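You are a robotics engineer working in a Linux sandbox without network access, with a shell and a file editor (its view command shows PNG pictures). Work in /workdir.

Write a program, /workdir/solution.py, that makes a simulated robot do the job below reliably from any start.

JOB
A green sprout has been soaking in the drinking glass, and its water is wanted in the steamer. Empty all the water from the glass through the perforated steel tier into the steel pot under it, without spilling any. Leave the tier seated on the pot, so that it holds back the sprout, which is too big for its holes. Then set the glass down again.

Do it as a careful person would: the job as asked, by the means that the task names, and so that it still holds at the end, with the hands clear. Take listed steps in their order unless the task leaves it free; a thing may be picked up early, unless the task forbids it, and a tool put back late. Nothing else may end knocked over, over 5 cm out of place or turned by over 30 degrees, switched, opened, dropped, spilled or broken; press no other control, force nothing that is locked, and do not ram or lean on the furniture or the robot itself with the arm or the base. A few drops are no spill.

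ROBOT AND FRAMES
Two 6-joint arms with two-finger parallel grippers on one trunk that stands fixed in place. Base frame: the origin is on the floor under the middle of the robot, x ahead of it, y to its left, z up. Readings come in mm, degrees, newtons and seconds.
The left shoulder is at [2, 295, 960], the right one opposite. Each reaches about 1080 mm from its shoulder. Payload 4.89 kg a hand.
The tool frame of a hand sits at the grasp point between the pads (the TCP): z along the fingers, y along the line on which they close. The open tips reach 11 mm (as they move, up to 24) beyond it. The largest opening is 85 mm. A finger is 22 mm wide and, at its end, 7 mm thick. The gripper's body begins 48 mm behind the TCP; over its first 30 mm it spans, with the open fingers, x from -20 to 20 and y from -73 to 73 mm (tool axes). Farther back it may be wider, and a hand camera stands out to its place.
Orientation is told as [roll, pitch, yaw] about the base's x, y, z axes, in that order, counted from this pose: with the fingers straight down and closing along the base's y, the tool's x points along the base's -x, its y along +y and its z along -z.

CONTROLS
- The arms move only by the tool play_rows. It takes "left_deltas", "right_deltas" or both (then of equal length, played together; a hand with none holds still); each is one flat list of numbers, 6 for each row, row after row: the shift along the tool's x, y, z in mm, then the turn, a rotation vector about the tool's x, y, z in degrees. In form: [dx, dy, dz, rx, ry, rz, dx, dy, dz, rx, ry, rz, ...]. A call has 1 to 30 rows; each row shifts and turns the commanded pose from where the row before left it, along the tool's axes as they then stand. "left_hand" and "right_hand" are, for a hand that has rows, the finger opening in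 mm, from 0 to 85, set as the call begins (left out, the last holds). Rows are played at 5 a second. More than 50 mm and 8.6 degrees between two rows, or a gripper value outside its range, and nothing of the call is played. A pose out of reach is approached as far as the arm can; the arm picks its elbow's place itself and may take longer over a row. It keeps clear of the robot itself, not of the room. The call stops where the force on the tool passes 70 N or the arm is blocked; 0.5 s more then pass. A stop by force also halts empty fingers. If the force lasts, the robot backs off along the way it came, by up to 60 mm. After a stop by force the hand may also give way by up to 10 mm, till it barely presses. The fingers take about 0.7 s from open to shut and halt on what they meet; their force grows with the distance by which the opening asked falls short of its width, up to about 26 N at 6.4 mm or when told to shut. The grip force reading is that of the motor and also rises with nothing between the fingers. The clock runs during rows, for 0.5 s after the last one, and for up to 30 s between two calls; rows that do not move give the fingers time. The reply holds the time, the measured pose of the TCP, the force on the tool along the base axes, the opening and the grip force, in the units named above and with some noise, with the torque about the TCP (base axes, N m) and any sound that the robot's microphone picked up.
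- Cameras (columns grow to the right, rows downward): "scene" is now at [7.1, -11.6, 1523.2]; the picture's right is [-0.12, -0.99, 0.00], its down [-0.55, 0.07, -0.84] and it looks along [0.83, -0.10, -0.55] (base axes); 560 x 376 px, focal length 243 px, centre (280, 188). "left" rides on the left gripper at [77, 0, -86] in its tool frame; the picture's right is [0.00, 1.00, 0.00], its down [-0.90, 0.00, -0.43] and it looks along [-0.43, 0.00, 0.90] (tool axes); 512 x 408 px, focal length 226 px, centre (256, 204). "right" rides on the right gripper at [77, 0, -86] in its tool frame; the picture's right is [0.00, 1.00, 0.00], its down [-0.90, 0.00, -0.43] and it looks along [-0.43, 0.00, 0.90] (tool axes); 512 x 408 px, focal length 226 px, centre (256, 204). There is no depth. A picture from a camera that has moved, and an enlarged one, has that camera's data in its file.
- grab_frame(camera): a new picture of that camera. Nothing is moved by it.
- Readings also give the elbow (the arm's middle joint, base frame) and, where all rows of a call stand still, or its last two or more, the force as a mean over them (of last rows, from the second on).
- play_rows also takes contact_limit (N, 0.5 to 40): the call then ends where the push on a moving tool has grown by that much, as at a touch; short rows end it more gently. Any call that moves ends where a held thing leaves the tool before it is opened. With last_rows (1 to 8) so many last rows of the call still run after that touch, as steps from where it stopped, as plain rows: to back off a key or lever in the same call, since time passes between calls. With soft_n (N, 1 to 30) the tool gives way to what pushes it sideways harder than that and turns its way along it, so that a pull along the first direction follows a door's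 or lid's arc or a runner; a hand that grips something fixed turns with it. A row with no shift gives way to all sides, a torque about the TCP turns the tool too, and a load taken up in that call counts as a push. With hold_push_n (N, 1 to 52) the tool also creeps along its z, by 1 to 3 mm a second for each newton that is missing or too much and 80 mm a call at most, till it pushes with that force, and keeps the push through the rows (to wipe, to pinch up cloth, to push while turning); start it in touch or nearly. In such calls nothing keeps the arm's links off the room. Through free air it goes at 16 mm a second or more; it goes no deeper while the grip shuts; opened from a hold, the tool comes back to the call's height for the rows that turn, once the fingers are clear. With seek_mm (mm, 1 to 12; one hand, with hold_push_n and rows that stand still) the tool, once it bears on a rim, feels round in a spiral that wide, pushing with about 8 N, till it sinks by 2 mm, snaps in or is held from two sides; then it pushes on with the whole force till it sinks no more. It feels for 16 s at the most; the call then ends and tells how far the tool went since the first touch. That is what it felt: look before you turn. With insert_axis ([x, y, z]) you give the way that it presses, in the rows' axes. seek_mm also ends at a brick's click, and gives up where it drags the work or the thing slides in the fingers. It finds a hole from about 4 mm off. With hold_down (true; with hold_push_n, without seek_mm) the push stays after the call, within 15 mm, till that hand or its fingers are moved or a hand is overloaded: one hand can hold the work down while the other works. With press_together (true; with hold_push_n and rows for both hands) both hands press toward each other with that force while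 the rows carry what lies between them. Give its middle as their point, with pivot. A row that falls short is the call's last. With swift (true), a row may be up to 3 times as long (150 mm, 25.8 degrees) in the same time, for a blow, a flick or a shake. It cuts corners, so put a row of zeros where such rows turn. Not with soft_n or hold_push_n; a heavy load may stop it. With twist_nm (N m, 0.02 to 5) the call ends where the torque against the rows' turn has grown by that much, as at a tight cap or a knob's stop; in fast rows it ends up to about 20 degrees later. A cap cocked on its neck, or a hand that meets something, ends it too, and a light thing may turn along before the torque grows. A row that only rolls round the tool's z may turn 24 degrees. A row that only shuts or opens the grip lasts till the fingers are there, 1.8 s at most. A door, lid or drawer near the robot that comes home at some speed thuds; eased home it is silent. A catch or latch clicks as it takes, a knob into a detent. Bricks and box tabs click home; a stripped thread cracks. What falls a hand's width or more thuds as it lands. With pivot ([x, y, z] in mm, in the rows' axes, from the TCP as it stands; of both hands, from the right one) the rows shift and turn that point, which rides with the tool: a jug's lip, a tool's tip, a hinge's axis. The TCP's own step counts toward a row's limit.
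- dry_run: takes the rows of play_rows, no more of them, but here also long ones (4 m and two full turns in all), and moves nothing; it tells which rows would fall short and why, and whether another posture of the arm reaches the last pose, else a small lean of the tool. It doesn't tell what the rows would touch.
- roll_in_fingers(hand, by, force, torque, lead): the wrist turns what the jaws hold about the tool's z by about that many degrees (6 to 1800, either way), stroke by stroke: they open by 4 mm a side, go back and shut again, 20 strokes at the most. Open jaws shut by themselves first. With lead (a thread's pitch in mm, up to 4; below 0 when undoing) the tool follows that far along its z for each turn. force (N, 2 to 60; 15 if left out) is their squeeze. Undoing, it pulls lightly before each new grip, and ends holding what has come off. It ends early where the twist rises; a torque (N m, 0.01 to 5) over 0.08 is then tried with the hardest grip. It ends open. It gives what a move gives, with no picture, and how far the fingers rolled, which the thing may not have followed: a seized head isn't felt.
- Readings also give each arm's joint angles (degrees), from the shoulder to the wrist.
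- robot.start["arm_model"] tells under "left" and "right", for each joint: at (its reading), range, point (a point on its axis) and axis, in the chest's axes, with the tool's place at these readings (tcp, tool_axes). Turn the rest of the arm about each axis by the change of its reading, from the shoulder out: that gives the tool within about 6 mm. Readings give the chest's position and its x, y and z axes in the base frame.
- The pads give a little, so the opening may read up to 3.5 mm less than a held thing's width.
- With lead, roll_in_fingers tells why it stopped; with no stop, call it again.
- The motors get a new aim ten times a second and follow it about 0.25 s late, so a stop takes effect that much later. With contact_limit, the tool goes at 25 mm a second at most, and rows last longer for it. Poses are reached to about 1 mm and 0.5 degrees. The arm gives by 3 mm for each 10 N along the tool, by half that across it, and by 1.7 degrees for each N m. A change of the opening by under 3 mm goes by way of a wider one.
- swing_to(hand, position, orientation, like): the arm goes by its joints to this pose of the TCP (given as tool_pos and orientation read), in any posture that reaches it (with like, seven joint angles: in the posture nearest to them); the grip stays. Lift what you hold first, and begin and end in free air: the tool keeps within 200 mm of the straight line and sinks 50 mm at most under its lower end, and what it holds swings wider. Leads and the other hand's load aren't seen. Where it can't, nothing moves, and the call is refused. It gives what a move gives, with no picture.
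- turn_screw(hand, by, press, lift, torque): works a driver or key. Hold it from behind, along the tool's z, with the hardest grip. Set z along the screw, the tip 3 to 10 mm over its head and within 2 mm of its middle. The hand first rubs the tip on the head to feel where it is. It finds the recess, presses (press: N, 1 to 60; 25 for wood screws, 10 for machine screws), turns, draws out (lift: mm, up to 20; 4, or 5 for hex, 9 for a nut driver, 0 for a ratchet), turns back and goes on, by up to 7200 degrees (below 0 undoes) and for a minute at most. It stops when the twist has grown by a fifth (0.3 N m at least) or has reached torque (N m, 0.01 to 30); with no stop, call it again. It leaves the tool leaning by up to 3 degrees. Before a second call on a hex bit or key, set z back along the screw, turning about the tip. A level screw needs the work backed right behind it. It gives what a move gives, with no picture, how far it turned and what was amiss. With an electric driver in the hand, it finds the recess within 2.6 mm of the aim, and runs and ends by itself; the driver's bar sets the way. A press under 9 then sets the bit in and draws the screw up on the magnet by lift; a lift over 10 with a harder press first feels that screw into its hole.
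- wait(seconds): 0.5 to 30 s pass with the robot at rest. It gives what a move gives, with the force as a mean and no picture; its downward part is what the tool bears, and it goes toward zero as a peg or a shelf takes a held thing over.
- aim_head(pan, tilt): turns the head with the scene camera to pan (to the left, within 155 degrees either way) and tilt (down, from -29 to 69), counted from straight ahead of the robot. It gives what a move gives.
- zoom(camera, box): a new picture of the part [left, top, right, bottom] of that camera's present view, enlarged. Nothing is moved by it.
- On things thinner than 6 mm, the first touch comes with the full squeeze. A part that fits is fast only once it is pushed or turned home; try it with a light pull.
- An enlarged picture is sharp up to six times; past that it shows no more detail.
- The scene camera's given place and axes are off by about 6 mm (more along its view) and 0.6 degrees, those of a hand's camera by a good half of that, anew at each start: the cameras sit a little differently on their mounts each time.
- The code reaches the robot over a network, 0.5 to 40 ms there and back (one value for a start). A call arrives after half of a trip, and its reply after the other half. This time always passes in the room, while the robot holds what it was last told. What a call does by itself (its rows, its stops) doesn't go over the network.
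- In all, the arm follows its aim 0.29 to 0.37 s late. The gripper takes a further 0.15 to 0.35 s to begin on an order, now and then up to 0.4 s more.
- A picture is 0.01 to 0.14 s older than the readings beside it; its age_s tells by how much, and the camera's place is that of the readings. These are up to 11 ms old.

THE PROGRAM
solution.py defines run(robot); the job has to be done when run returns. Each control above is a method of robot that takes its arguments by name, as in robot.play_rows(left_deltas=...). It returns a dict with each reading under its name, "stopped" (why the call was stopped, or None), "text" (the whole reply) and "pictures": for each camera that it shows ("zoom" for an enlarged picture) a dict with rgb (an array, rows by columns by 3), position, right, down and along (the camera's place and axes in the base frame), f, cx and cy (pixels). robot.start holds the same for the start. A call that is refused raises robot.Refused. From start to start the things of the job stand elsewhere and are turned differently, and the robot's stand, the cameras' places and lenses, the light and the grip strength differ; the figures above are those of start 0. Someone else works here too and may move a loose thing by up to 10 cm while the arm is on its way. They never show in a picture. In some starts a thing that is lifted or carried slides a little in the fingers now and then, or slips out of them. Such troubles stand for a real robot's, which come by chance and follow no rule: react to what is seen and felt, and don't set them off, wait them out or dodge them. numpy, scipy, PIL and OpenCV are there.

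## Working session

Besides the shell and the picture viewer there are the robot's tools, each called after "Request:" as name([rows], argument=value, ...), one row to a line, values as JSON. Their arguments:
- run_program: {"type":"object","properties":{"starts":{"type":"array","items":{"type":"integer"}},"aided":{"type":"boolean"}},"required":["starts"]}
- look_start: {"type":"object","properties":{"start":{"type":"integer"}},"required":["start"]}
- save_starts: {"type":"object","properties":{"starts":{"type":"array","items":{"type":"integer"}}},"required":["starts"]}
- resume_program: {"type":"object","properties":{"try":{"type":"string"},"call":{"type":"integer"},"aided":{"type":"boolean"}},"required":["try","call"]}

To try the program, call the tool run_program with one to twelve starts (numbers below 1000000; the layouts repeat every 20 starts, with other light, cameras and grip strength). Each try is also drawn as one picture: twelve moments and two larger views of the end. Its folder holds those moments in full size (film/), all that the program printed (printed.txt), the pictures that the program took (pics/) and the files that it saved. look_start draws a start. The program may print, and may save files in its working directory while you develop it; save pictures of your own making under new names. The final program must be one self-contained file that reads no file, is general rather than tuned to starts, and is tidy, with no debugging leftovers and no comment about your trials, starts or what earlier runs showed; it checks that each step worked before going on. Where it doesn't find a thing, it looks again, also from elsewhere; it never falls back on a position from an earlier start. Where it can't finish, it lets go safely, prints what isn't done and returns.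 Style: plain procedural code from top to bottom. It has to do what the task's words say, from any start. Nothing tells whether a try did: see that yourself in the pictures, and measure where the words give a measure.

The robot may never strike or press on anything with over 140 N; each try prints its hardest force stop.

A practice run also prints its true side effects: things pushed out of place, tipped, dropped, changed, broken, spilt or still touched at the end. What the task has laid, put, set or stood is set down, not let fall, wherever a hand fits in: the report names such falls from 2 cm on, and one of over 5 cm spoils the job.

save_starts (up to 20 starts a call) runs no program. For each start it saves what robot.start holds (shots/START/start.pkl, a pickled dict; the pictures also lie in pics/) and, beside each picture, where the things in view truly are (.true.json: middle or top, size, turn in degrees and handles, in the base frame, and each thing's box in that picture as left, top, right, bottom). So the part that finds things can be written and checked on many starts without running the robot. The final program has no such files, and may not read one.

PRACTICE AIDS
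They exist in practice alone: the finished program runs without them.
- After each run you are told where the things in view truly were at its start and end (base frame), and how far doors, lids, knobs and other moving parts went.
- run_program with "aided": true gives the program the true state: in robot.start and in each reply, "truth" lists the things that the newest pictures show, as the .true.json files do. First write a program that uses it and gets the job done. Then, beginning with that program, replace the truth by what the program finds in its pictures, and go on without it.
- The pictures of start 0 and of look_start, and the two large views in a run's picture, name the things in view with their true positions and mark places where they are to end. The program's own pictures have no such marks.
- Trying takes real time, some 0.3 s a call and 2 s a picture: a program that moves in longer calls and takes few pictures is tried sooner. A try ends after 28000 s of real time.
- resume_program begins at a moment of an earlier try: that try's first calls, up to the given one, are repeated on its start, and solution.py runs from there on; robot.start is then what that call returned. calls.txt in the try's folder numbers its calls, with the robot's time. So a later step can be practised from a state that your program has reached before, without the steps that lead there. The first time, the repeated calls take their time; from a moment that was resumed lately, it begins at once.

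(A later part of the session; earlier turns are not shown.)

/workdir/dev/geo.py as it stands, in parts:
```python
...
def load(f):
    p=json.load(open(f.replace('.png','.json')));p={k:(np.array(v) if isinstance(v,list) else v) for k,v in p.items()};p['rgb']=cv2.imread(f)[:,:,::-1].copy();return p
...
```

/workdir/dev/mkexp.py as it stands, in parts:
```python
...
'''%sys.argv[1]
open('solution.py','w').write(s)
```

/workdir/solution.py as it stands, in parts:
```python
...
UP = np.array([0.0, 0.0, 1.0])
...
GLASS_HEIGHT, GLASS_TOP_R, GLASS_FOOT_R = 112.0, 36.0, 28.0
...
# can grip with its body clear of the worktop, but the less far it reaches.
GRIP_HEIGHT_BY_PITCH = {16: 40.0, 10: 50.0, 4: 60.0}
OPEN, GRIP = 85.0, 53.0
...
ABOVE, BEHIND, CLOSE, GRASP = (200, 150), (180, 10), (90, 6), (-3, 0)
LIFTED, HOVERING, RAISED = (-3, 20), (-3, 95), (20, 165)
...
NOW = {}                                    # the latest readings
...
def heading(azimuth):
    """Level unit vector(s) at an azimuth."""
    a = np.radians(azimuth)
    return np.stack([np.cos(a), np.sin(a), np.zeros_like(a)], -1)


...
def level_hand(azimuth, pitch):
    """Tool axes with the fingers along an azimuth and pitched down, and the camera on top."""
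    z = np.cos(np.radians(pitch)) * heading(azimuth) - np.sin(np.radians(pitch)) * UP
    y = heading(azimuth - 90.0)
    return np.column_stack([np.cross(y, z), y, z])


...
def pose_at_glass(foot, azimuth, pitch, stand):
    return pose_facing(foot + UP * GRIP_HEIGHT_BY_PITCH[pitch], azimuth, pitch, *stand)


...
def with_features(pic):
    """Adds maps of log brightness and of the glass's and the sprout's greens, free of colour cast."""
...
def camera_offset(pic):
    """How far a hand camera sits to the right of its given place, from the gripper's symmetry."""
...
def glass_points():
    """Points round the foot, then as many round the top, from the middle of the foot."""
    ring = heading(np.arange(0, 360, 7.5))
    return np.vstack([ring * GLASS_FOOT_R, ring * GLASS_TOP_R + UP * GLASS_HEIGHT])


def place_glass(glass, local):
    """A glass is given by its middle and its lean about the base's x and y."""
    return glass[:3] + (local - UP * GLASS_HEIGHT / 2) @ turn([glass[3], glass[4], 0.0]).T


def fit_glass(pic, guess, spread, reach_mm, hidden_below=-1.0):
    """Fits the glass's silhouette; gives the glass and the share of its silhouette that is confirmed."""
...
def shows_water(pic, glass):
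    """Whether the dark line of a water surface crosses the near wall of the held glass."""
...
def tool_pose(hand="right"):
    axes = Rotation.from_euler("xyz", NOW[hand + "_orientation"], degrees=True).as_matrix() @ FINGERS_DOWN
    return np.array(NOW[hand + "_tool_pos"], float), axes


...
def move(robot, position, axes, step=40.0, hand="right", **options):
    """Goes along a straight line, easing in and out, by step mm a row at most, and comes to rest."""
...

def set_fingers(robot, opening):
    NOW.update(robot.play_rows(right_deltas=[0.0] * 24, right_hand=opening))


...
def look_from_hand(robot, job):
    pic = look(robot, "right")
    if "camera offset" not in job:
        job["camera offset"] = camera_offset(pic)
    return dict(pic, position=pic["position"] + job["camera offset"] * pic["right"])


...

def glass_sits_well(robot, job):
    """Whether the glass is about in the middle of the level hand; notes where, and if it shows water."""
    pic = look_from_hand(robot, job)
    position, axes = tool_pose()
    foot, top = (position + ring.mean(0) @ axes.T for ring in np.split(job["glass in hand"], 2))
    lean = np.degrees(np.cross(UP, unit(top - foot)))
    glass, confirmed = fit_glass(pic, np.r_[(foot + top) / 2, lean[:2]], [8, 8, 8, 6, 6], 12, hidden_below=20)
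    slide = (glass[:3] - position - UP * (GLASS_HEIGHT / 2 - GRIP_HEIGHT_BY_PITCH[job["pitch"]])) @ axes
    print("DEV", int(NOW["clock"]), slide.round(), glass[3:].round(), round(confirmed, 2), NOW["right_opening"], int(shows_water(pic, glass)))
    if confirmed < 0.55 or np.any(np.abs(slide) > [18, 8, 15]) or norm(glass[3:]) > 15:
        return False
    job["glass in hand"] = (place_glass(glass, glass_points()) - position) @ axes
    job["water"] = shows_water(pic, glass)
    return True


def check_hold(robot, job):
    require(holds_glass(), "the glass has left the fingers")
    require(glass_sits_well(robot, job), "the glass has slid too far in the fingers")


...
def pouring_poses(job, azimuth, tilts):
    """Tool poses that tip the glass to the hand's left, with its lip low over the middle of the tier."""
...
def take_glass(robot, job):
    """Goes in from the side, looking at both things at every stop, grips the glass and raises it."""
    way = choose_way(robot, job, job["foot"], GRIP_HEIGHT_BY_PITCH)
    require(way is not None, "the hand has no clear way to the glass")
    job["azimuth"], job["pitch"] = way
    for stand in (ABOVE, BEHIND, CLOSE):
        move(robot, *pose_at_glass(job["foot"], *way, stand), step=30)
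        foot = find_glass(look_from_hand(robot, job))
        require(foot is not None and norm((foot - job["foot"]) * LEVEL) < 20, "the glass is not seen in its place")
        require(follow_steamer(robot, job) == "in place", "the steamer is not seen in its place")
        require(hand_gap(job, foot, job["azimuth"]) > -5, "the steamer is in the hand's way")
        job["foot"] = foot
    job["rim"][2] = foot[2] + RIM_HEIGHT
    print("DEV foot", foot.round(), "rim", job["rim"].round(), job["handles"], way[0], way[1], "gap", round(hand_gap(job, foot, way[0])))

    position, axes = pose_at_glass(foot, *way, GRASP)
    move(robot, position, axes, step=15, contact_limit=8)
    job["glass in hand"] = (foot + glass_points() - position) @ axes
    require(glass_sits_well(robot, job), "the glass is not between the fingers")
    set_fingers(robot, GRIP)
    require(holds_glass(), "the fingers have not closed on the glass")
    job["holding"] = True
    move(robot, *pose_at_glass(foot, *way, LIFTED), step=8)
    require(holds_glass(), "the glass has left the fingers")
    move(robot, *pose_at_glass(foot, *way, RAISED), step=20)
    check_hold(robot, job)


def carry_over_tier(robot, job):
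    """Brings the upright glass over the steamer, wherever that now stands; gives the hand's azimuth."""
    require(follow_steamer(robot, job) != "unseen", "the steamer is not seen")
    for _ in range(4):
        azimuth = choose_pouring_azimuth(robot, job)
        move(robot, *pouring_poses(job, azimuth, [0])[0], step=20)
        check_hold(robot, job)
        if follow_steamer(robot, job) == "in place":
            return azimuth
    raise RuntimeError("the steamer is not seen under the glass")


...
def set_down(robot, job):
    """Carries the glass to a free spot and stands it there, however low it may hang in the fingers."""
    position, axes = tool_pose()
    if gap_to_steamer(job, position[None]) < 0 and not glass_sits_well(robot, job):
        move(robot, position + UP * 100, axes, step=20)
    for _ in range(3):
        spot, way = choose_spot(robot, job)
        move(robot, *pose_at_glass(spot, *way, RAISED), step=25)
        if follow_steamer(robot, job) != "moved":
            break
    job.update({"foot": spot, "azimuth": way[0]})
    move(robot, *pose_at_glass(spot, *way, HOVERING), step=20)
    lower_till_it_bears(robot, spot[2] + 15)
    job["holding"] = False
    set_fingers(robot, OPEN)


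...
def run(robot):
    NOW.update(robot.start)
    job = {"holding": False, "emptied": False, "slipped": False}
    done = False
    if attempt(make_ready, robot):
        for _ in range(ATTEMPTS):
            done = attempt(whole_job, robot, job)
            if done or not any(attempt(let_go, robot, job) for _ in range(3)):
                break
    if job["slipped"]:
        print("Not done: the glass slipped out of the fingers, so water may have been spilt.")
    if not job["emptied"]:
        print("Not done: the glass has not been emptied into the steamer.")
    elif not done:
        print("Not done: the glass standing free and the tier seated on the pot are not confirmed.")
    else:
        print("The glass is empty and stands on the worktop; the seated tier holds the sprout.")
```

```bash
cd /workdir && for s in 015_start2 015_start104 015_start15 012_start110 012_start105; do echo "=== $s"; cat runs/$s/printed.txt; done; echo; cut -c1-220 runs/015_start104/calls.txt
```

```text
=== 015_start2
DEV foot [ 946. -145.  906.] rim [ 660.   48. 1043.] 142.0 40.0 16 gap 109
DEV 32 [-2.  0.  3.] [ 2. -0.] 0.67 85.1 0
Setback: stopped in row 13 (right hand): the held thing left the tool; the commanded pose is now the measured one
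DEV foot [ 940. -146.  906.] rim [ 661.   48. 1043.] 142.0 40.0 16 gap 105
DEV 70 [-1.  1.  2.] [-0.  0.] 0.69 85.2 1
Setback: stopped in row 13 (right hand): the held thing left the tool; the commanded pose is now the measured one
DEV foot [ 932. -136.  906.] rim [ 661.   48. 1043.] 142.0 40.0 16 gap 92
DEV 107 [ 0. -0.  3.] [-0.  0.] 0.69 85.3 1
DEV 115 [0. 1. 2.] [-1.  1.] 0.72 59.2 1
DEV 121 [-1.  1. -3.] [-0.  0.] 0.99 59.2 1
DEV 143 [-1.  1. -3.] [-0.  1.] 0.99 59.2 0
DEV 143 [-1.  1. -3.] [-1.  1.] 0.98 59.2 0
DEV touch 941.6
DEV touch 941.2
Not done: the glass slipped out of the fingers, so water may have been spilt.
The glass is empty and stands on the worktop; the seated tier holds the sprout.
=== 015_start104
DEV foot [ 906. -109.  909.] rim [ 737.   17. 1046.] 130.0 62.5 10 gap 11
DEV 32 [-0.  1. -2.] [-1.  0.] 0.99 85.4 1
DEV 39 [-21.  -0.   2.] [-1. -1.] 0.99 65.3 1
Setback: the glass has slid too far in the fingers
DEV touch 979.9
DEV touch 979.8
DEV foot [ 909. -106.  909.] rim [ 736.   18. 1046.] 130.0 62.5 10 gap 11
DEV 85 [-1.  2. -4.] [-0.  0.] 1.0 84.9 1
Setback: stopped in row 12 (right hand): the held thing left the tool; the commanded pose is now the measured one
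DEV foot [ 890. -116.  909.] rim [ 736.   18. 1046.] 130.0 60.0 16 gap 5
DEV 121 [-2.  0.  2.] [2. 1.] 0.66 84.9 0
DEV 128 [-2. -1. -3.] [-1. -0.] 0.98 60.3 1
DEV 133 [-2. -1. -2.] [-1.  1.] 0.91 60.3 1
DEV 154 [-0.  0.  3.] [ 3. -0.] 0.77 58.8 0
DEV 154 [-0.  0.  3.] [ 3. -0.] 0.74 58.8 0
DEV touch 954.9
DEV touch 954.6
Not done: the glass slipped out of the fingers, so water may have been spilt.
The glass is empty and stands on the worktop; the seated tier holds the sprout.
=== 015_start15
DEV foot [ 940. -147.  909.] rim [ 792.  102. 1046.] 162.0 40.0 16 gap 119
DEV 31 [-1.  1.  2.] [-1.  1.] 0.68 85.2 1
DEV 38 [-22.  -1.   3.] [-0. -0.] 0.86 61.7 0
Setback: the glass has slid too far in the fingers
DEV touch 969.7
DEV touch 969.7
DEV foot [ 941. -146.  909.] rim [ 792.  102. 1046.] 162.0 40.0 16 gap 118
DEV 83 [ 0. -1.  1.] [-1.  1.] 0.67 84.8 1
DEV 91 [-1.  0.  1.] [ 2. -0.] 0.59 58.7 0
DEV 96 [-5. -1. -2.] [-2.  2.] 0.99 59.4 1
DEV 118 [-5. -1. -2.] [-2.  2.] 0.98 59.4 0
DEV 118 [-5. -1. -2.] [-2.  2.] 0.98 59.4 0
DEV touch 951.2
DEV touch 951.2
The glass is empty and stands on the worktop; the seated tier holds the sprout.
=== 012_start110
DEV foot [ 903. -114.  906.] rim [ 714.   95. 1043.] 48.0 az 40.0 gap 109
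DEV hold 30.9 [-3. -0. -3.] [-1.  1.] 0.99 85.5 True
Setback: stopped in row 13 (right hand): the held thing left the tool; the commanded pose is now the measured one
DEV foot [ 882. -104.  906.] rim [ 714.   95. 1043.] 48.0 az 40.0 gap 89
DEV hold 65.8 [-2.  1. -0.] [-1.  1.] 0.98 85.1 True
DEV hold 72.8 [-2. -0. -0.] [-0.  1.] 0.85 61.4 True
DEV hold 77.8 [-3. -0.  0.] [-0.  1.] 0.9 61.4 True
DEV hold 100.2 [-1. -0.  1.] [1. 1.] 0.96 60.5 False
DEV hold 100.2 [-1. -0.  1.] [1. 1.] 0.96 60.5 False
DEV touch 117.2 [882.5, -102.4, 963.3] -0.2 60.5
DEV touch 118.3 [882.6, -102.3, 963.2] 0.0 60.5
Not done: the glass slipped out of the fingers, so water may have been spilt.
The glass is empty and stands on the worktop; the seated tier holds the sprout.
=== 012_start105
DEV foot [868. -79. 908.] rim [ 574.  164. 1045.] 46.0 az 40.0 gap 198
DEV hold 32.1 [-3. -1. -2.] [0. 1.] 1.0 85.5 True
Setback: stopped in row 11 (right hand): the held thing left the tool; the commanded pose is now the measured one
DEV foot [861. -70. 908.] rim [ 573.  164. 1045.] 46.0 az 40.0 gap 187
DEV hold 67.2 [-4. -0. -2.] [0. 1.] 0.96 84.7 True
DEV hold 74.4 [-4. -1. -2.] [0. 1.] 1.0 61.3 True
DEV hold 81.0 [-4. -1. -2.] [-1.  1.] 0.99 61.3 True
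DEV hold 102.7 [-5. -1. -2.] [-1.  1.] 1.0 61.3 False
DEV hold 102.7 [-5. -1. -2.] [-1.  1.] 0.99 61.3 False
DEV touch 120.6 [862.4, -68.3, 968.8] 1.2 61.3
DEV touch 121.7 [862.4, -68.3, 968.8] 1.2 61.3
Not done: the glass slipped out of the fingers, so water may have been spilt.
The glass is empty and stands on the worktop; the seated tier holds the sprout.

1 3.1 s play_rows
2 5.9 s play_rows
3 9.3 s swing_to
4 10.9 s play_rows
5 12.1 s aim_head
6 12.1 s grab_frame
7 12.2 s grab_frame
8 14.9 s play_rows
9 16.0 s aim_head
10 16.0 s grab_frame
11 16.9 s grab_frame
12 16.9 s zoom
13 17.4 s dry_run
14 17.5 s dry_run
15 17.5 s dry_run
16 17.5 s dry_run
17 17.5 s dry_run
18 17.5 s dry_run
19 17.5 s dry_run
20 17.5 s dry_run
21 17.5 s dry_run
22 17.5 s dry_run
23 17.6 s dry_run
24 17.6 s dry_run
25 17.6 s dry_run
26 21.6 s play_rows
27 21.6 s grab_frame
28 21.7 s zoom
29 24.4 s play_rows
30 24.4 s grab_frame
31 24.6 s zoom
32 26.9 s play_rows
33 26.9 s grab_frame
34 27.0 s zoom
35 32.3 s play_rows
36 32.3 s grab_frame
37 34.5 s play_rows
38 36.3 s play_rows
39 39.5 s play_rows
40 39.6 s grab_frame
41 40.1 s dry_run
42 40.1 s dry_run
43 40.1 s dry_run
44 40.1 s dry_run
45 40.1 s dry_run
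46 40.1 s dry_run
47 41.2 s play_rows
48 41.2 s zoom
49 43.5 s play_rows
50 50.1 s play_rows
51 52.5 s play_rows
52 53.4 s play_rows
53 55.5 s play_rows
54 57.9 s play_rows
55 60.1 s play_rows
56 63.4 s play_rows
57 64.4 s aim_head
58 64.4 s grab_frame
59 64.5 s grab_frame
60 67.1 s play_rows
61 68.1 s aim_head
62 68.2 s grab_frame
63 69.2 s grab_frame
64 69.2 s zoom
65 70.1 s dry_run
66 70.1 s dry_run
67 70.1 s dry_run
68 70.1 s dry_run
69 70.1 s dry_run
70 70.1 s dry_run
71 70.1 s dry_run
72 70.2 s dry_run
73 70.2 s dry_run
74 70.2 s dry_run
75 70.2 s dry_run
76 70.2 s dry_run
77 70.2 s dry_run
78 74.2 s play_rows
79 74.2 s grab_frame
80 74.4 s zoom
81 77.3 s play_rows
82 77.3 s grab_frame
83 77.5 s zoom
84 79.9 s play_rows
85 79.9 s grab_frame
86 80.1 s zoom
87 85.3 s play_rows
88 85.3 s grab_frame
89 87.5 s play_rows
90 89.2 s play_rows
91 92.1 s play_rows
92 94.1 s play_rows
93 95.5 s play_rows
94 99.5 s play_rows
95 100.6 s aim_head
96 100.6 s grab_frame
97 100.7 s grab_frame
98 103.4 s play_rows
99 104.4 s aim_head
100 104.4 s grab_frame
101 105.6 s grab_frame
102 105.7 s zoom
103 106.6 s dry_run
104 106.6 s dry_run
105 106.6 s dry_run
106 106.6 s dry_run
107 106.7 s dry_run
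108 106.7 s dry_run
109 106.7 s dry_run
110 106.7 s dry_run
111 106.7 s dry_run
112 110.5 s play_rows
113 110.6 s grab_frame
114 110.7 s zoom
115 113.7 s play_rows
116 113.7 s grab_frame
117 113.9 s zoom
118 116.2 s play_rows
119 116.2 s grab_frame
120 116.4 s zoom
121 121.7 s play_rows
122 121.7 s grab_frame
123 124.0 s play_rows
124 125.6 s play_rows
125 128.8 s play_rows
126 128.8 s grab_frame
127 129.0 s zoom
128 129.6 s dry_run
129 133.2 s play_rows
130 133.2 s grab_frame
131 133.4 s zoom
132 136.5 s play_rows
133 143.1 s play_rows
134 145.0 s play_rows
135 148.5 s wait
136 154.7 s play_rows
137 154.7 s grab_frame
138 154.9 s grab_frame
139 155.9 s dry_run
140 155.9 s dry_run
141 155.9 s dry_run
142 155.9 s dry_run
143 155.9 s dry_run
144 156.0 s dry_run
145 156.0 s dry_run
146 159.0 s play_rows
147 159.0 s zoom
148 161.4 s play_rows
149 168.1 s play_rows
150 172.1 s play_rows
151 173.2 s play_rows
152 175.6 s play_rows
153 178.0 s play_rows
154 180.5 s play_rows
155 180.5 s grab_frame
156 183.8 s play_rows
157 183.8 s zoom
```

View /workdir/runs/015_start104/film.png

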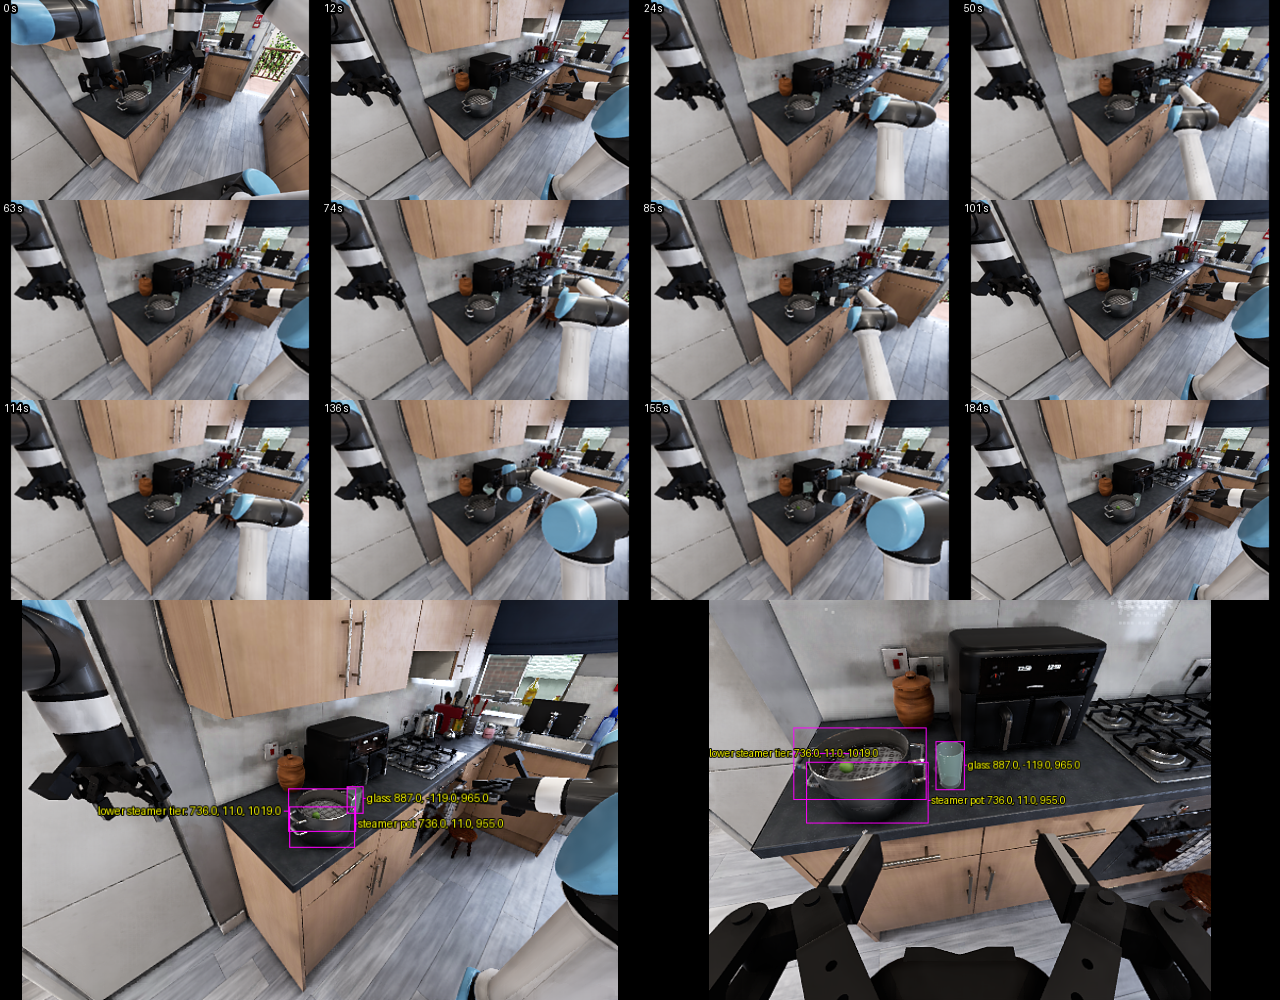

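```bash
cd /workdir && cat dev/geo.py | head -40; ls runs/015_start104/pics | head -60; cat runs/015_start104/pics/040_right.json; for s in 013_start2 013_start15 013_start105 013_start110 011_start15 010_start15 015_start105 015_start107 015_start110; do echo "== $s"; cat runs/$s/printed.txt; done
```

```text
import json,numpy as np,cv2,sys
sys.path.insert(0,'dev')
from common import *
def load(f):
    p=json.load(open(f.replace('.png','.json')));p={k:(np.array(v) if isinstance(v,list) else v) for k,v in p.items()};p['rgb']=cv2.imread(f)[:,:,::-1].copy();return p
def ray(p,u,v):
    d=p['along']+p['right']*(u-p['cx'])/p['f']+p['down']*(v-p['cy'])/p['f'];return d/np.linalg.norm(d)
def onz(p,u,v,z):
    d=ray(p,u,v);return p['position']+d*(z-p['position'][2])/d[2]
if __name__=='__main__':
    np.set_printoptions(precision=0,suppress=True)
    p=load('runs/002_start0/pics/008_scene.png')
    for z in (1350,1370,1390,1410): print(z,[onz(p,u,v,z) for u,v in((95.7,87),(150.7,99.3),(327,68))])
    print([onz(p,u,v,910) for u,v in(((975-784)/1.4,(853-571)/1.4),((1115-784)/1.4,(948-571)/1.4))])
    p=load('start0/pics/000_left.png');print([onz(p,u,v,0) for u,v in((340,190),(430,125),(511,135))])
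    ims=[]
    for f in ['runs/002_start0/pics/002_zoom.png','runs/004_start0/pics/072_right.png','runs/003_start0/pics/065_right.png','runs/003_start0/pics/006_right.png']:
        p=load(f);k=2;im=cv2.resize(p['rgb'][:,:,::-1],None,fx=k,fy=k,interpolation=cv2.INTER_CUBIC);im=(255*(im/255.)**.7).astype('u1')
        a=np.linspace(0,2*np.pi,60)
        def dots(P,c):
            for u,v in proj(p,P): cv2.circle(im,(int(u*k),int(v*k)),1,c,-1)
        for r,z in((101,1047),(80,993),(97,912)): dots(np.c_[750+r*np.cos(a),2+r*np.sin(a),0*a+z],(0,0,255))
        for yaw in(25,205):
            c,s=np.cos(np.radians(yaw)),np.sin(np.radians(yaw))
            for z in(1033,985):
                L=np.array([[x,y] for x in np.linspace(100,139,6) for y in(-35,35)]+[[139,y] for y in np.linspace(-35,35,9)])
                dots(np.c_[750+L[:,0]*c-L[:,1]*s,2+L[:,0]*s+L[:,1]*c,0*L[:,0]+z],(0,255,0))
        ims.append(cv2.copyMakeBorder(im,0,816-im.shape[0],0,1120-im.shape[1],0)[:750,:950])
    cv2.imwrite('dev/v.png',np.vstack([np.hstack(ims[:2]),np.hstack(ims[2:])]))
000_left.json
000_left.png
000_right.json
000_right.png
000_scene.json
000_scene.png
008_right.json
008_right.png
009_scene.json
009_scene.png
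012_right.json
012_right.png
013_scene.json
013_scene.png
014_zoom.json
014_zoom.png
029_right.json
029_right.png
030_zoom.json
030_zoom.png
033_right.json
033_right.png
034_zoom.json
034_zoom.png
036_right.json
036_right.png
037_zoom.json
037_zoom.png
040_right.json
040_right.png
045_right.json
045_right.png
053_zoom.json
053_zoom.png
066_right.json
066_right.png
067_scene.json
067_scene.png
070_right.json
070_right.png
071_scene.json
071_scene.png
072_zoom.json
072_zoom.png
088_right.json
088_right.png
089_zoom.json
089_zoom.png
091_right.json
091_right.png
092_zoom.json
092_zoom.png
095_right.json
095_right.png
096_zoom.json
096_zoom.png
099_right.json
099_right.png
109_right.json
109_right.png
{"position": [873.6, -169.9, 1050.0], "right": [0.8863, -0.4631, -0.002], "down": [-0.2681, -0.5095, -0.8177], "along": [0.3777, 0.7252, -0.5757], "f": 226.5, "cx": 256.0, "cy": 204.0, "age_s": 0.05}== 013_start2
DEV foot [ 946. -145.  907.] rim [ 660.   48. 1044.] 142.0 az 40.0 gap 109
DEV 31 [-2.  0.  2.] [-2.  1.] 0.79 85.1 1
DEV 38 [-3.  1. -1.] [ 1. -1.] 0.92 60.1 1
DEV 44 [-3.  1. -1.] [ 0. -0.] 0.95 60.1 1
DEV 66 [-1.  1. -2.] [ 2. -2.] 0.98 58.0 0
DEV 66 [-1.  1. -2.] [ 2. -2.] 0.96 58.0 0
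DEV touch 947.3
DEV touch 947.1
The glass is empty and stands on the worktop; the seated tier holds the sprout.
== 013_start15
DEV foot [ 940. -148.  909.] rim [ 793.  102. 1046.] 162.0 az 40.0 gap 120
DEV 30 [-2.  1.  4.] [-0. -0.] 0.77 85.2 1
DEV 37 [-3. -1.  2.] [ 0. -3.] 0.8 60.1 1
DEV 42 [-2. -1. -3.] [-0.  1.] 0.94 60.1 1
DEV 64 [11. -1.  1.] [-0. -0.] 0.96 57.2 0
DEV 64 [11. -1.  1.] [-0. -0.] 0.96 57.2 0
DEV touch 947.3
DEV touch 947.2
The glass is empty and stands on the worktop; the seated tier holds the sprout.
== 013_start105
DEV foot [867. -79. 909.] rim [ 574.  164. 1046.] 46.0 az 40.0 gap 198
DEV 32 [-2. -2. -0.] [-2.  1.] 0.79 85.5 1
DEV 40 [  6.  -1. -16.] [-0. -2.] 0.27 64.4 1
Setback: the glass has slid too far in the fingers
DEV touch 995.7
DEV touch 995.7
DEV foot [867. -83. 909.] rim [ 573.  164. 1046.] 46.0 az 40.0 gap 201
DEV 82 [-3. -1. -2.] [-0.  1.] 0.89 84.8 1
DEV 90 [-21.  -1.   0.] [-0.  1.] 0.95 60.9 1
Setback: the glass has slid too far in the fingers
DEV touch 963.9
DEV touch 963.9
DEV foot [864. -85. 909.] rim [ 574.  165. 1046.] 46.0 az 40.0 gap 201
DEV 136 [-2. -1. -1.] [-0.  1.] 0.9 85.1 1
DEV 143 [-3. -1. -2.] [ 1. -1.] 0.9 58.4 1
DEV 150 [-10.  -1.  -1.] [1. 0.] 0.97 59.2 1
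DEV 172 [-7. -1.  6.] [ 2. -0.] 1.0 59.3 0
DEV 172 [-7. -1.  6.] [ 2. -0.] 0.98 59.3 0
DEV touch 947.1
DEV touch 946.9
The glass is empty and stands on the worktop; the seated tier holds the sprout.
== 013_start110
DEV foot [ 904. -115.  907.] rim [ 714.   96. 1044.] 48.0 az 40.0 gap 109
Setback: stopped in row 8 (right hand): the force on the tool passed its limit at 97 N (the readings are from after the stop); the commanded pose is now the measured one
DEV foot [ 903. -115.  907.] rim [ 713.   95. 1044.] 46.0 az 40.0 gap 109
Setback: stopped in row 8 (right hand): the force on the tool passed its limit at 101 N (the readings are from after the stop); the commanded pose is now the measured one
DEV foot [ 904. -115.  906.] rim [ 714.   95. 1043.] 48.0 az 40.0 gap 109
DEV 84 [-1. -4.  2.] [-2.  1.] 0.8 85.5 0
DEV 92 [-2.  0.  4.] [-0. -3.] 0.83 58.9 1
DEV 97 [-2. -1.  2.] [-1.  0.] 0.78 58.9 1
DEV 119 [ 5. -2.  1.] [0. 0.] 0.9 57.5 0
DEV 119 [ 5. -2.  1.] [0. 0.] 0.91 57.5 0
DEV touch 947.3
DEV touch 946.8
The glass is empty and stands on the worktop; the seated tier holds the sprout.
== 011_start15
31.4 [ 941.8 -146.3  967.6] 63.1 33.2
33.3 [942.3, -146.0, 987.5] 63.1 33.5 [0.2, 0.5, -3.8]
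36.5 [916.1, -167.5, 1132.8] 66.4 33.4 [0.2, 0.2, -4.5]
66.4 33.2 [-0.9, 1.2, -2.7]
== 010_start15
DEV foot [ 939.5 -147.7  908.7] rim [ 792.4  101.9 1045.7] 162.0 az 40.0 gap 120
DEV at [-3.2 -0.1 -2.6]
Setback: stopped in row 10 (right hand): the held thing left the tool; the commanded pose is now the measured one
DEV foot [ 934.6 -145.6  908.6] rim [ 792.5  101.9 1045.6] 162.0 az 40.0 gap 118
DEV at [-1.6 -1.4 -2.3]
DEV True 63.8 32.8 [-1.6 -1.2 -2. ]
DEV 62.2 19.3 [ 1.  -0.8 -1.8]
DEV down [-0.1  0.3  0.6] [0.3, 0.1, -0.2] 62.2 [ 1.1 -1.2 -1.6]
Not done: the glass slipped out of the fingers, so water may have been spilt.
The glass is empty and stands on the worktop; the seated tier holds the sprout.
== 015_start105
DEV foot [868. -79. 909.] rim [ 574.  165. 1046.] 46.0 40.0 16 gap 198
DEV 34 [-2. -0. -1.] [ 1. -1.] 0.77 85.5 1
DEV 41 [-2. -0. -1.] [ 0. -1.] 0.75 60.4 0
DEV 48 [-3. -1. -2.] [-1. -1.] 0.94 59.1 1
DEV 70 [ 3. -1.  5.] [-2.  2.] 1.0 58.1 0
DEV 70 [ 4. -1.  5.] [-2.  2.] 0.99 58.1 0
DEV touch 946.5
DEV touch 946.4
The glass is empty and stands on the worktop; the seated tier holds the sprout.
== 015_start107
DEV foot [902. -44. 911.] rim [ 753.  102. 1048.] 58.0 47.5 16 gap 41
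DEV 32 [-1.  1.  2.] [ 1. -0.] 0.65 85.1 0
DEV 40 [-2. -1. -2.] [ 0. -1.] 0.89 59.8 1
DEV 44 [-2. -1. -3.] [-1. -0.] 0.97 59.8 1
DEV 66 [ 3. -1. -2.] [-0. -0.] 0.99 59.1 0
DEV 66 [ 3. -1. -2.] [-0. -0.] 0.96 59.1 0
DEV touch 943.8
DEV touch 943.8
The glass is empty and stands on the worktop; the seated tier holds the sprout.
== 015_start110
DEV foot [ 903. -115.  907.] rim [ 714.   95. 1044.] 46.0 40.0 16 gap 109
DEV 33 [1. 0. 3.] [-1.  1.] 0.72 85.5 1
DEV 42 [1. 0. 3.] [-0.  1.] 0.7 59.9 1
DEV 47 [-1.  0. -1.] [ 0. -1.] 0.76 59.9 1
DEV 69 [ 0. -0.  4.] [-1.  0.] 0.76 59.3 0
DEV 69 [ 0. -0.  4.] [-1.  0.] 0.76 59.3 0
DEV touch 945.7
DEV touch 945.6
The glass is empty and stands on the worktop; the seated tier holds the sprout.
```

```bash
cd /workdir && cat > dev/inhand.py <<'E'
import sys,glob,numpy as np
sys.path.insert(0,'.');sys.path.insert(0,'dev')
from geo import load
import solution as S
np.set_printoptions(precision=0,suppress=True,linewidth=200)
def tool(p):
    C=np.column_stack([[0,1,0],[-.9026,0,-.4305],[-.4305,0,.9026]]);W=np.column_stack([p['right'],p['down'],p['along']])
    A=W@C.T;return p['position']-A@[77,0,-86],A
for run,h in [a.split(':') for a in sys.argv[1:]]:
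    h=float(h);fs=sorted(glob.glob(f'runs/{run}/pics/*_right.png'))[1:]
    off=S.camera_offset(S.with_features(load(fs[0])))
    for f in fs:
        p=load(f);pos,A=tool(p);pitch=np.degrees(np.arcsin(-A[2,2]))
        p=S.with_features(p);p['position']=p['position']+off*p['right']
        if (p['tint'][150:250,230:280]>0.03).mean()<0.5: continue
        out=[]
        for s in (-30,-20,-10,0,10,20,30,45):
            g,c=S.fit_glass(p,np.r_[pos+S.UP*(56-h-s)-3*A[:,2],0,0],[8,8,8,6,6],12,hidden_below=20)
            out.append('%3.0f/%.2f'%(56-(g[2]-pos[2])-h,c))
        print(run,f[-13:-10],'p%2.0f'%pitch,' '.join(out),int(S.shows_water(p,g)))
E
python3 dev/inhand.py 015_start104:50 013_start105:36 013_start15:36 012_start100:58 012_start101:58 012_start102:58 012_start103:58 012_start110:58
```

```text
015_start104 029 p10 -29/0.01 -26/0.01  -7/0.01   5/0.01  19/0.11  21/0.11  23/0.06  41/0.09 0
015_start104 036 p10 -27/0.01  -5/0.20  -5/0.20  -3/0.22   6/0.03   8/0.06  43/0.02  49/0.01 0
015_start104 040 p10 -30/0.42 -17/0.47   1/1.00   1/0.99   1/0.99  28/0.54  37/0.45  56/0.44 0
015_start104 045 p10 -30/0.32 -20/0.36 -11/0.39   6/0.43  22/0.99  22/0.99  22/0.99  39/0.43 0
015_start104 088 p10 -32/0.04 -28/0.01  -8/0.01   3/0.01  18/0.06  20/0.12  34/0.10  46/0.12 0
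015_start104 095 p10 -27/0.05 -15/0.14  -7/0.19  -3/0.20   5/0.06  20/0.03  40/0.02  47/0.01 0
015_start104 099 p10 -30/0.42   0/1.00   0/1.00   0/0.99   0/0.99   8/0.52  35/0.47  56/0.43 0
015_start104 126 p16 -31/0.00 -17/0.00  -8/0.00  12/0.01  22/0.08  23/0.10  23/0.09  53/0.01 1
015_start104 133 p16 -23/0.14 -18/0.19 -12/0.18  -1/0.03  -0/0.03  24/0.01  33/0.03  39/0.02 0
015_start104 137 p16 -30/0.32  -7/0.68  -7/0.66  -7/0.69  -7/0.66  16/0.30  41/0.40  42/0.17 0
015_start104 142 p16 -31/0.42  -8/0.98  -8/0.98  -8/0.97   2/0.46  48/0.54  48/0.55  48/0.50 0
015_start104 146 p16 -31/0.44  -8/0.92  -8/0.89  -8/0.90  -7/0.75  37/0.41  38/0.38  40/0.38 0
015_start104 156 p16 -31/0.38  -9/0.78 -10/0.95  -9/0.70  22/0.48  22/0.47  23/0.47  60/0.44 0
015_start104 157 p16 -31/0.38 -10/0.98  -9/0.76  -9/0.81  22/0.48  22/0.47  23/0.46  61/0.46 0
015_start104 176 p16 -32/0.01 -18/0.03 -14/0.03   9/0.00  10/0.07  19/0.07  23/0.06  40/0.01 0
013_start105 017 p15 -31/0.00 -16/0.00 -12/0.01  -1/0.00   8/0.00  23/0.05  36/0.07  42/0.07 0
013_start105 024 p10 -31/0.00 -15/0.00  -1/0.12  -5/0.12  -5/0.12  15/0.01  19/0.02  45/0.01 0
013_start105 028 p10 -30/0.34 -20/0.43   3/0.89   3/0.75   3/0.89  35/0.49  36/0.48  46/0.45 0
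013_start105 033 p10   6/0.56 -18/0.13 -13/0.19  -4/0.22   7/0.30  22/0.32  23/0.33  53/0.94 0
013_start105 057 p15 -31/0.02 -17/0.00 -12/0.02   0/0.02   3/0.02  35/0.06  38/0.07  41/0.07 0
013_start105 064 p10 -31/0.00 -16/0.00 -11/0.00  -5/0.13  -4/0.14  18/0.00  18/0.00  45/0.00 0
013_start105 068 p11 -30/0.34 -20/0.44   3/0.89   3/0.89   3/0.76  36/0.45  38/0.44  45/0.49 0
013_start105 073 p10 -30/0.26 -20/0.35  -8/0.43  -8/0.40  21/0.94  21/0.94  21/0.94  60/0.43 0
013_start105 098 p15 -31/0.01 -17/0.00 -12/0.02   0/0.00   9/0.00  20/0.00  36/0.07  44/0.08 0
013_start105 105 p10 -30/0.00 -16/0.00  -5/0.13  -5/0.13  -4/0.13  17/0.00  19/0.00  41/0.02 0
013_start105 108 p11 -30/0.34 -20/0.44   2/0.89   2/0.89   2/0.89  34/0.47  38/0.50  45/0.45 0
013_start105 113 p 9 -30/0.35 -20/0.43   3/0.90   3/0.91   3/0.91  34/0.47  35/0.51  43/0.49 0
013_start105 118 p10 -30/0.33 -17/0.41 -13/0.41  11/0.97  11/0.97  11/0.98  16/0.50  31/0.52 0
013_start105 127 p10 -31/0.35 -19/0.43 -12/0.46   8/0.97   8/0.99   8/1.00  18/0.58  34/0.55 0
013_start105 128 p10 -31/0.33 -17/0.45 -11/0.47   8/0.98   8/0.99   8/0.98  17/0.58  34/0.57 0
013_start105 141 p15 -31/0.00 -14/0.02 -13/0.04  -1/0.00  11/0.01  29/0.08  34/0.07  40/0.08 0
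013_start15 017 p15 -31/0.02 -15/0.01 -14/0.02   4/0.05   5/0.06  22/0.08  22/0.06  43/0.10 0
013_start15 024 p10 -31/0.03 -15/0.02  -7/0.14  -7/0.12  -6/0.11  15/0.03  28/0.01  48/0.03 0
013_start15 028 p11 -30/0.28 -19/0.26   3/0.79   3/0.77   3/0.76  38/0.48  45/0.53  43/0.51 0
013_start15 033 p10 -30/0.32 -20/0.41   2/0.88   2/0.81   3/0.80  32/0.53  33/0.53  40/0.52 0
013_start15 038 p10 -30/0.34 -20/0.44   2/0.95   2/0.94   2/0.91  32/0.52  36/0.53  39/0.51 0
013_start15 048 p10 -31/0.44 -16/0.56 -10/0.96 -10/0.96  10/0.60  16/0.60  41/0.57  50/0.54 1
013_start15 049 p10 -31/0.44 -14/0.83 -10/0.96 -10/0.95  10/0.60  15/0.59  36/0.57  50/0.54 1
013_start15 064 p15 -30/0.02 -21/0.01  -5/0.03  -5/0.02  18/0.00  35/0.10  30/0.10  41/0.08 1
012_start100 017 p15 -27/0.01 -21/0.02  -8/0.04   8/0.12   9/0.13  21/0.10  22/0.09  49/0.03 0
012_start100 021 p 4 -17/0.11 -16/0.11 -16/0.12   3/0.02   3/0.01  23/0.01  30/0.01  48/0.02 0
012_start100 024 p 4 -24/0.02  -9/0.16 -14/0.13 -10/0.15   8/0.04  14/0.04  34/0.03  33/0.03 0
012_start100 028 p 4 -32/0.40  -0/0.96  -0/0.99  -0/1.00  -0/1.00  24/0.59  33/0.53  38/0.51 0
012_start100 033 p 4 -26/0.44 -23/0.48  -0/0.99  -0/0.99  -0/0.98  16/0.61  26/0.58  31/0.58 0
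012_start100 037 p 4 -27/0.45 -23/0.48   0/1.00   0/1.00   0/1.00  17/0.60  20/0.60  34/0.52 0
012_start100 048 p 4 -27/0.45 -24/0.48   0/0.99   0/0.99   0/0.99  15/0.62  24/0.59  28/0.57 0
012_start100 049 p 4 -27/0.45 -27/0.45   0/0.99   0/0.99   0/0.99  11/0.63  20/0.60  41/0.52 0
012_start100 063 p15 -29/0.02 -26/0.01 -14/0.00   4/0.06  15/0.07  20/0.07  24/0.09  40/0.03 0
012_start101 017 p15 -34/0.01 -27/0.00 -15/0.00 -22/0.00  19/0.07  21/0.08  21/0.07  48/0.02 0
012_start101 021 p 4 -23/0.09 -21/0.10 -21/0.09  -7/0.13  11/0.01  21/0.01  30/0.04  49/0.02 0
012_start101 024 p 4 -28/0.01 -16/0.11 -18/0.12  -8/0.14  -2/0.00  13/0.01  32/0.01  37/0.03 0
012_start101 028 p 4 -30/0.43   1/0.99   1/0.99   1/0.99   1/1.00  21/0.62  29/0.58  42/0.56 0
012_start101 033 p 4 -31/0.42 -20/0.47   1/0.95   1/0.96   1/0.97  28/0.60  34/0.59  38/0.55 0
012_start101 038 p 4 -28/0.44 -26/0.45   1/0.96   1/0.94   1/0.93  32/0.60  34/0.61  40/0.60 0
012_start101 048 p 4 -28/0.44 -24/0.46   1/0.94   1/0.93   1/0.93  32/0.58  34/0.58  34/0.60 0
012_start101 049 p 4 -28/0.44 -26/0.45   1/0.93   1/0.92   1/0.93  31/0.57  34/0.60  36/0.59 0
012_start101 063 p15 -35/0.02 -31/0.03 -15/0.00  23/0.09  19/0.08  20/0.08  20/0.08  45/0.02 0
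012_start102 017 p15 -34/0.00 -13/0.00 -14/0.00  18/0.09  25/0.09  28/0.10  29/0.09  48/0.00 0
012_start102 021 p 4 -21/0.11 -19/0.11 -12/0.13  -0/0.01   2/0.01  12/0.02  24/0.00  46/0.04 0
012_start102 024 p 4 -30/0.01 -13/0.14 -13/0.14 -10/0.15   1/0.01   6/0.02  29/0.07  33/0.06 0
012_start102 028 p 4 -27/0.45 -20/0.47   3/1.00   3/1.00   3/1.00   3/1.00  23/0.49  29/0.50 0
012_start102 033 p 4 -30/0.41 -19/0.48   3/0.92   3/0.95   3/0.95   3/0.93  30/0.47  31/0.47 0
012_start102 038 p 4 -30/0.42 -22/0.47   4/0.99   4/1.00   4/0.99  21/0.50  22/0.52  26/0.52 0
012_start102 048 p 4 -30/0.38 -24/0.44   4/0.98   4/0.98   4/0.98  17/0.56  25/0.53  28/0.53 0
012_start102 049 p 4 -30/0.40 -23/0.45   4/0.99   4/0.99   4/0.99  11/0.56  24/0.51  28/0.54 0
012_start102 063 p15 -34/0.01 -19/0.01 -12/0.00  17/0.08  19/0.07  20/0.08  24/0.09  48/0.01 0
012_start103 017 p15 -35/0.02 -25/0.03 -16/0.02   5/0.08  10/0.07  21/0.09  18/0.09  44/0.02 0
012_start103 021 p 4 -20/0.12 -19/0.11 -15/0.12  -1/0.03   1/0.02  15/0.02  26/0.01  48/0.03 0
012_start103 024 p 4 -32/0.01  -9/0.15 -15/0.12 -12/0.13   3/0.01   4/0.02  27/0.02  38/0.04 0
012_start103 028 p 4 -31/0.43 -20/0.50   0/0.99   0/0.99   0/0.99   9/0.58  23/0.52  29/0.46 0
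012_start103 033 p 4 -31/0.42 -19/0.49   1/0.93   1/0.93   0/0.93  11/0.55  28/0.48  35/0.47 0
012_start103 038 p 4 -30/0.42 -26/0.46   1/1.00   1/0.99   1/0.99  32/0.48  33/0.51  34/0.49 0
012_start103 048 p 4 -29/0.42 -28/0.43   1/1.00   1/1.00   1/1.00  33/0.53  30/0.52  32/0.49 0
012_start103 049 p 4 -29/0.42 -28/0.45   1/1.00   1/1.00   1/1.00  30/0.53  31/0.51  32/0.49 0
012_start103 063 p15 -35/0.01 -24/0.01 -13/0.00   7/0.09  17/0.08  22/0.10  21/0.09  48/0.03 0
012_start110 017 p15 -32/0.01 -27/0.02 -15/0.03  10/0.07  15/0.07  22/0.08  23/0.08  48/0.00 0
012_start110 021 p 4 -32/0.02 -18/0.12 -14/0.11   0/0.02   0/0.02  19/0.01  27/0.02  47/0.02 0
012_start110 024 p 4 -22/0.01 -13/0.12 -14/0.11 -17/0.11   1/0.01   3/0.01  36/0.00  37/0.00 0
012_start110 028 p 4 -30/0.43   1/0.96   1/0.98   1/0.99   1/1.00  23/0.65  31/0.63  36/0.62 0
012_start110 047 p15 -29/0.04 -27/0.03 -13/0.04  -6/0.10  19/0.10  20/0.08  25/0.09  45/0.02 0
012_start110 051 p 4 -16/0.11 -21/0.09 -12/0.12  -9/0.12   5/0.01  11/0.00  41/0.00  42/0.00 0
012_start110 055 p 4 -26/0.06  -9/0.15  -9/0.16  -7/0.16  16/0.01  18/0.00  24/0.01  49/0.04 0
012_start110 058 p 4 -32/0.42   1/0.99   1/0.99   1/0.98   1/0.98  19/0.64  27/0.64  34/0.60 0
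012_start110 063 p 4 -27/0.40 -20/0.42   1/0.85   1/0.85   1/0.86  26/0.58  31/0.56  34/0.57 0
012_start110 068 p 4 -28/0.41 -21/0.45   1/0.93   1/0.93   1/0.90  21/0.61  30/0.57  35/0.57 0
012_start110 079 p 4 -29/0.47  -1/0.97  -1/0.96  -1/0.97  -1/0.97  22/0.60  28/0.62  32/0.60 0
012_start110 080 p 4 -27/0.48  -1/0.97  -1/0.94  -1/0.96  -1/0.96  22/0.59  30/0.59  34/0.62 0
012_start110 094 p15 -29/0.00 -25/0.01 -16/0.01  14/0.08  18/0.09  25/0.12  16/0.10  43/0.02 0
```

```bash
cd /workdir && python3 - <<'E'
import re
s=open('solution.py').read()
def rep(a,b):
    global s
    assert s.count(a)==1,(s.count(a),a)
    s=s.replace(a,b)
rep("GRIP_HEIGHT_BY_PITCH = {16: 40.0, 10: 50.0, 4: 60.0}","GRIP_HEIGHT_BY_PITCH = {10: 50.0, 4: 60.0}")
i=s.index("def glass_sits_well");j=s.index("def check_hold")
s=s[:i]+'''def glass_sits_well(robot, job):
    """Whether the level hand has the glass upright and well under its lip; notes where, and if it shows water."""
    pic = look_from_hand(robot, job)
    position, axes = tool_pose()
    guesses = [np.r_[position + UP * (GLASS_HEIGHT / 2 - grip_height), 0, 0] for grip_height in range(35, 96, 15)]
    glass, confirmed = max((fit_glass(pic, guess, [8, 8, 8, 6, 6], 12, hidden_below=20) for guess in guesses),
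                           key=lambda fit: fit[1])
    off = glass[:3] - position
    print("DEV", int(NOW["clock"]), round(GLASS_HEIGHT / 2 - off[2]), off[:2].round(), glass[3:].round(), round(confirmed, 2), NOW["right_opening"], int(shows_water(pic, glass)))
    if confirmed < 0.6 or abs(off[2]) > 30 or norm(off[:2]) > 15 or norm(glass[3:]) > 15:
        return False
    job["glass in hand"] = (place_glass(glass, glass_points()) - position) @ axes
    job["water"] = shows_water(pic, glass)
    return True


'''+s[j:]
rep('''    position, axes = pose_at_glass(foot, *way, GRASP)
    move(robot, position, axes, step=15, contact_limit=8)
    job["glass in hand"] = (foot + glass_points() - position) @ axes
''','''    move(robot, *pose_at_glass(foot, *way, GRASP), step=15, contact_limit=8)
''')
rep('''def set_fingers(robot, opening):''','''def carry(robot, position, axes):
    """Takes the held glass across to over a position, at its own height or at that one, whichever is higher."""
    start, start_axes = tool_pose()
    rise = position[2] - start[2]
    if rise > 6:
        move(robot, start + UP * rise, start_axes, step=10)
    move(robot, position - UP * min(rise, 0), axes, step=20)


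def set_fingers(robot, opening):''')
rep('''        move(robot, *pouring_poses(job, azimuth, [0])[0], step=20)
''','''        carry(robot, *pouring_poses(job, azimuth, [0])[0])
''')
rep('''        move(robot, position + UP * 100, axes, step=20)
''','''        move(robot, position + UP * 70, axes, step=20)
''')
rep('''        move(robot, *pose_at_glass(spot, *way, RAISED), step=25)
''','''        carry(robot, *pose_at_glass(spot, *way, RAISED))
''')
rep('''        print("Not done: the glass slipped out of the fingers, so water may have been spilt.")''','''        print("The glass slipped out of the fingers on the way, so some water may have been spilt.")''')
open('solution.py','w').write(s)
E
python3 - <<'E'
import sys;sys.path.insert(0,'/workdir')
import numpy as np, solution as S
np.set_printoptions(precision=0,suppress=True,linewidth=200)
T=[0,20,40,50,60,70,80,90,100,115,130]
for pitch,h in((4,58),(10,50),(10,38),(10,72),(10,85),(4,82)):
    A=S.level_hand(40,pitch)
    job={'pitch':pitch,'rim':np.zeros(3),'glass in hand':(S.glass_points()-S.UP*h)@A}
    P=S.pouring_poses(job,40,T)
    top=np.split(job['glass in hand'],2)[1]
    lip=top[((top@A.T)@S.heading(110.)).argmax()]
    print(pitch,h,'lip',np.array([(p+a@lip)[2] for p,a in P]),'tcp',np.array([p[2] for p,a in P]))
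E
```

```text
4 58 lip [140. 123.  97.  82.  65.  51.  39.  28.  23.  16.  16.] tcp [86. 84. 78. 75. 69. 66. 65. 64. 67. 71. 78.]
10 50 lip [140. 123.  97.  82.  65.  51.  39.  29.  23.  16.  16.] tcp [78. 77. 72. 70. 65. 64. 64. 65. 69. 75. 84.]
10 38 lip [140. 123.  97.  82.  68.  55.  41.  29.  21.  16.  16.] tcp [66. 65. 63. 62. 62. 64. 64. 65. 69. 80. 91.]
10 72 lip [140. 123.  97.  82.  65.  47.  35.  29.  27.  23.  30.] tcp [100.  97.  89.  84.  76.  67.  64.  65.  69.  72.  84.]
10 85 lip [140. 123.  97.  82.  65.  47.  33.  29.  29.  28.  39.] tcp [113. 109.  99.  92.  83.  71.  64.  65.  69.  72.  84.]
4 82 lip [140. 123.  97.  82.  65.  47.  35.  28.  27.  24.  30.] tcp [110. 107.  97.  90.  81.  70.  65.  64.  67.  69.  77.]
```

```bash
cd /workdir && cp solution.py dev/sol_v5dev.py && sed -i 's/^GRIP_HEIGHT_BY_PITCH = .*/GRIP_HEIGHT_BY_PITCH = {10: 81.0}/' solution.py && grep -n "^GRIP_HEIGHT" solution.py && python3 -c "import solution"
```

```text
38:GRIP_HEIGHT_BY_PITCH = {10: 81.0}
```

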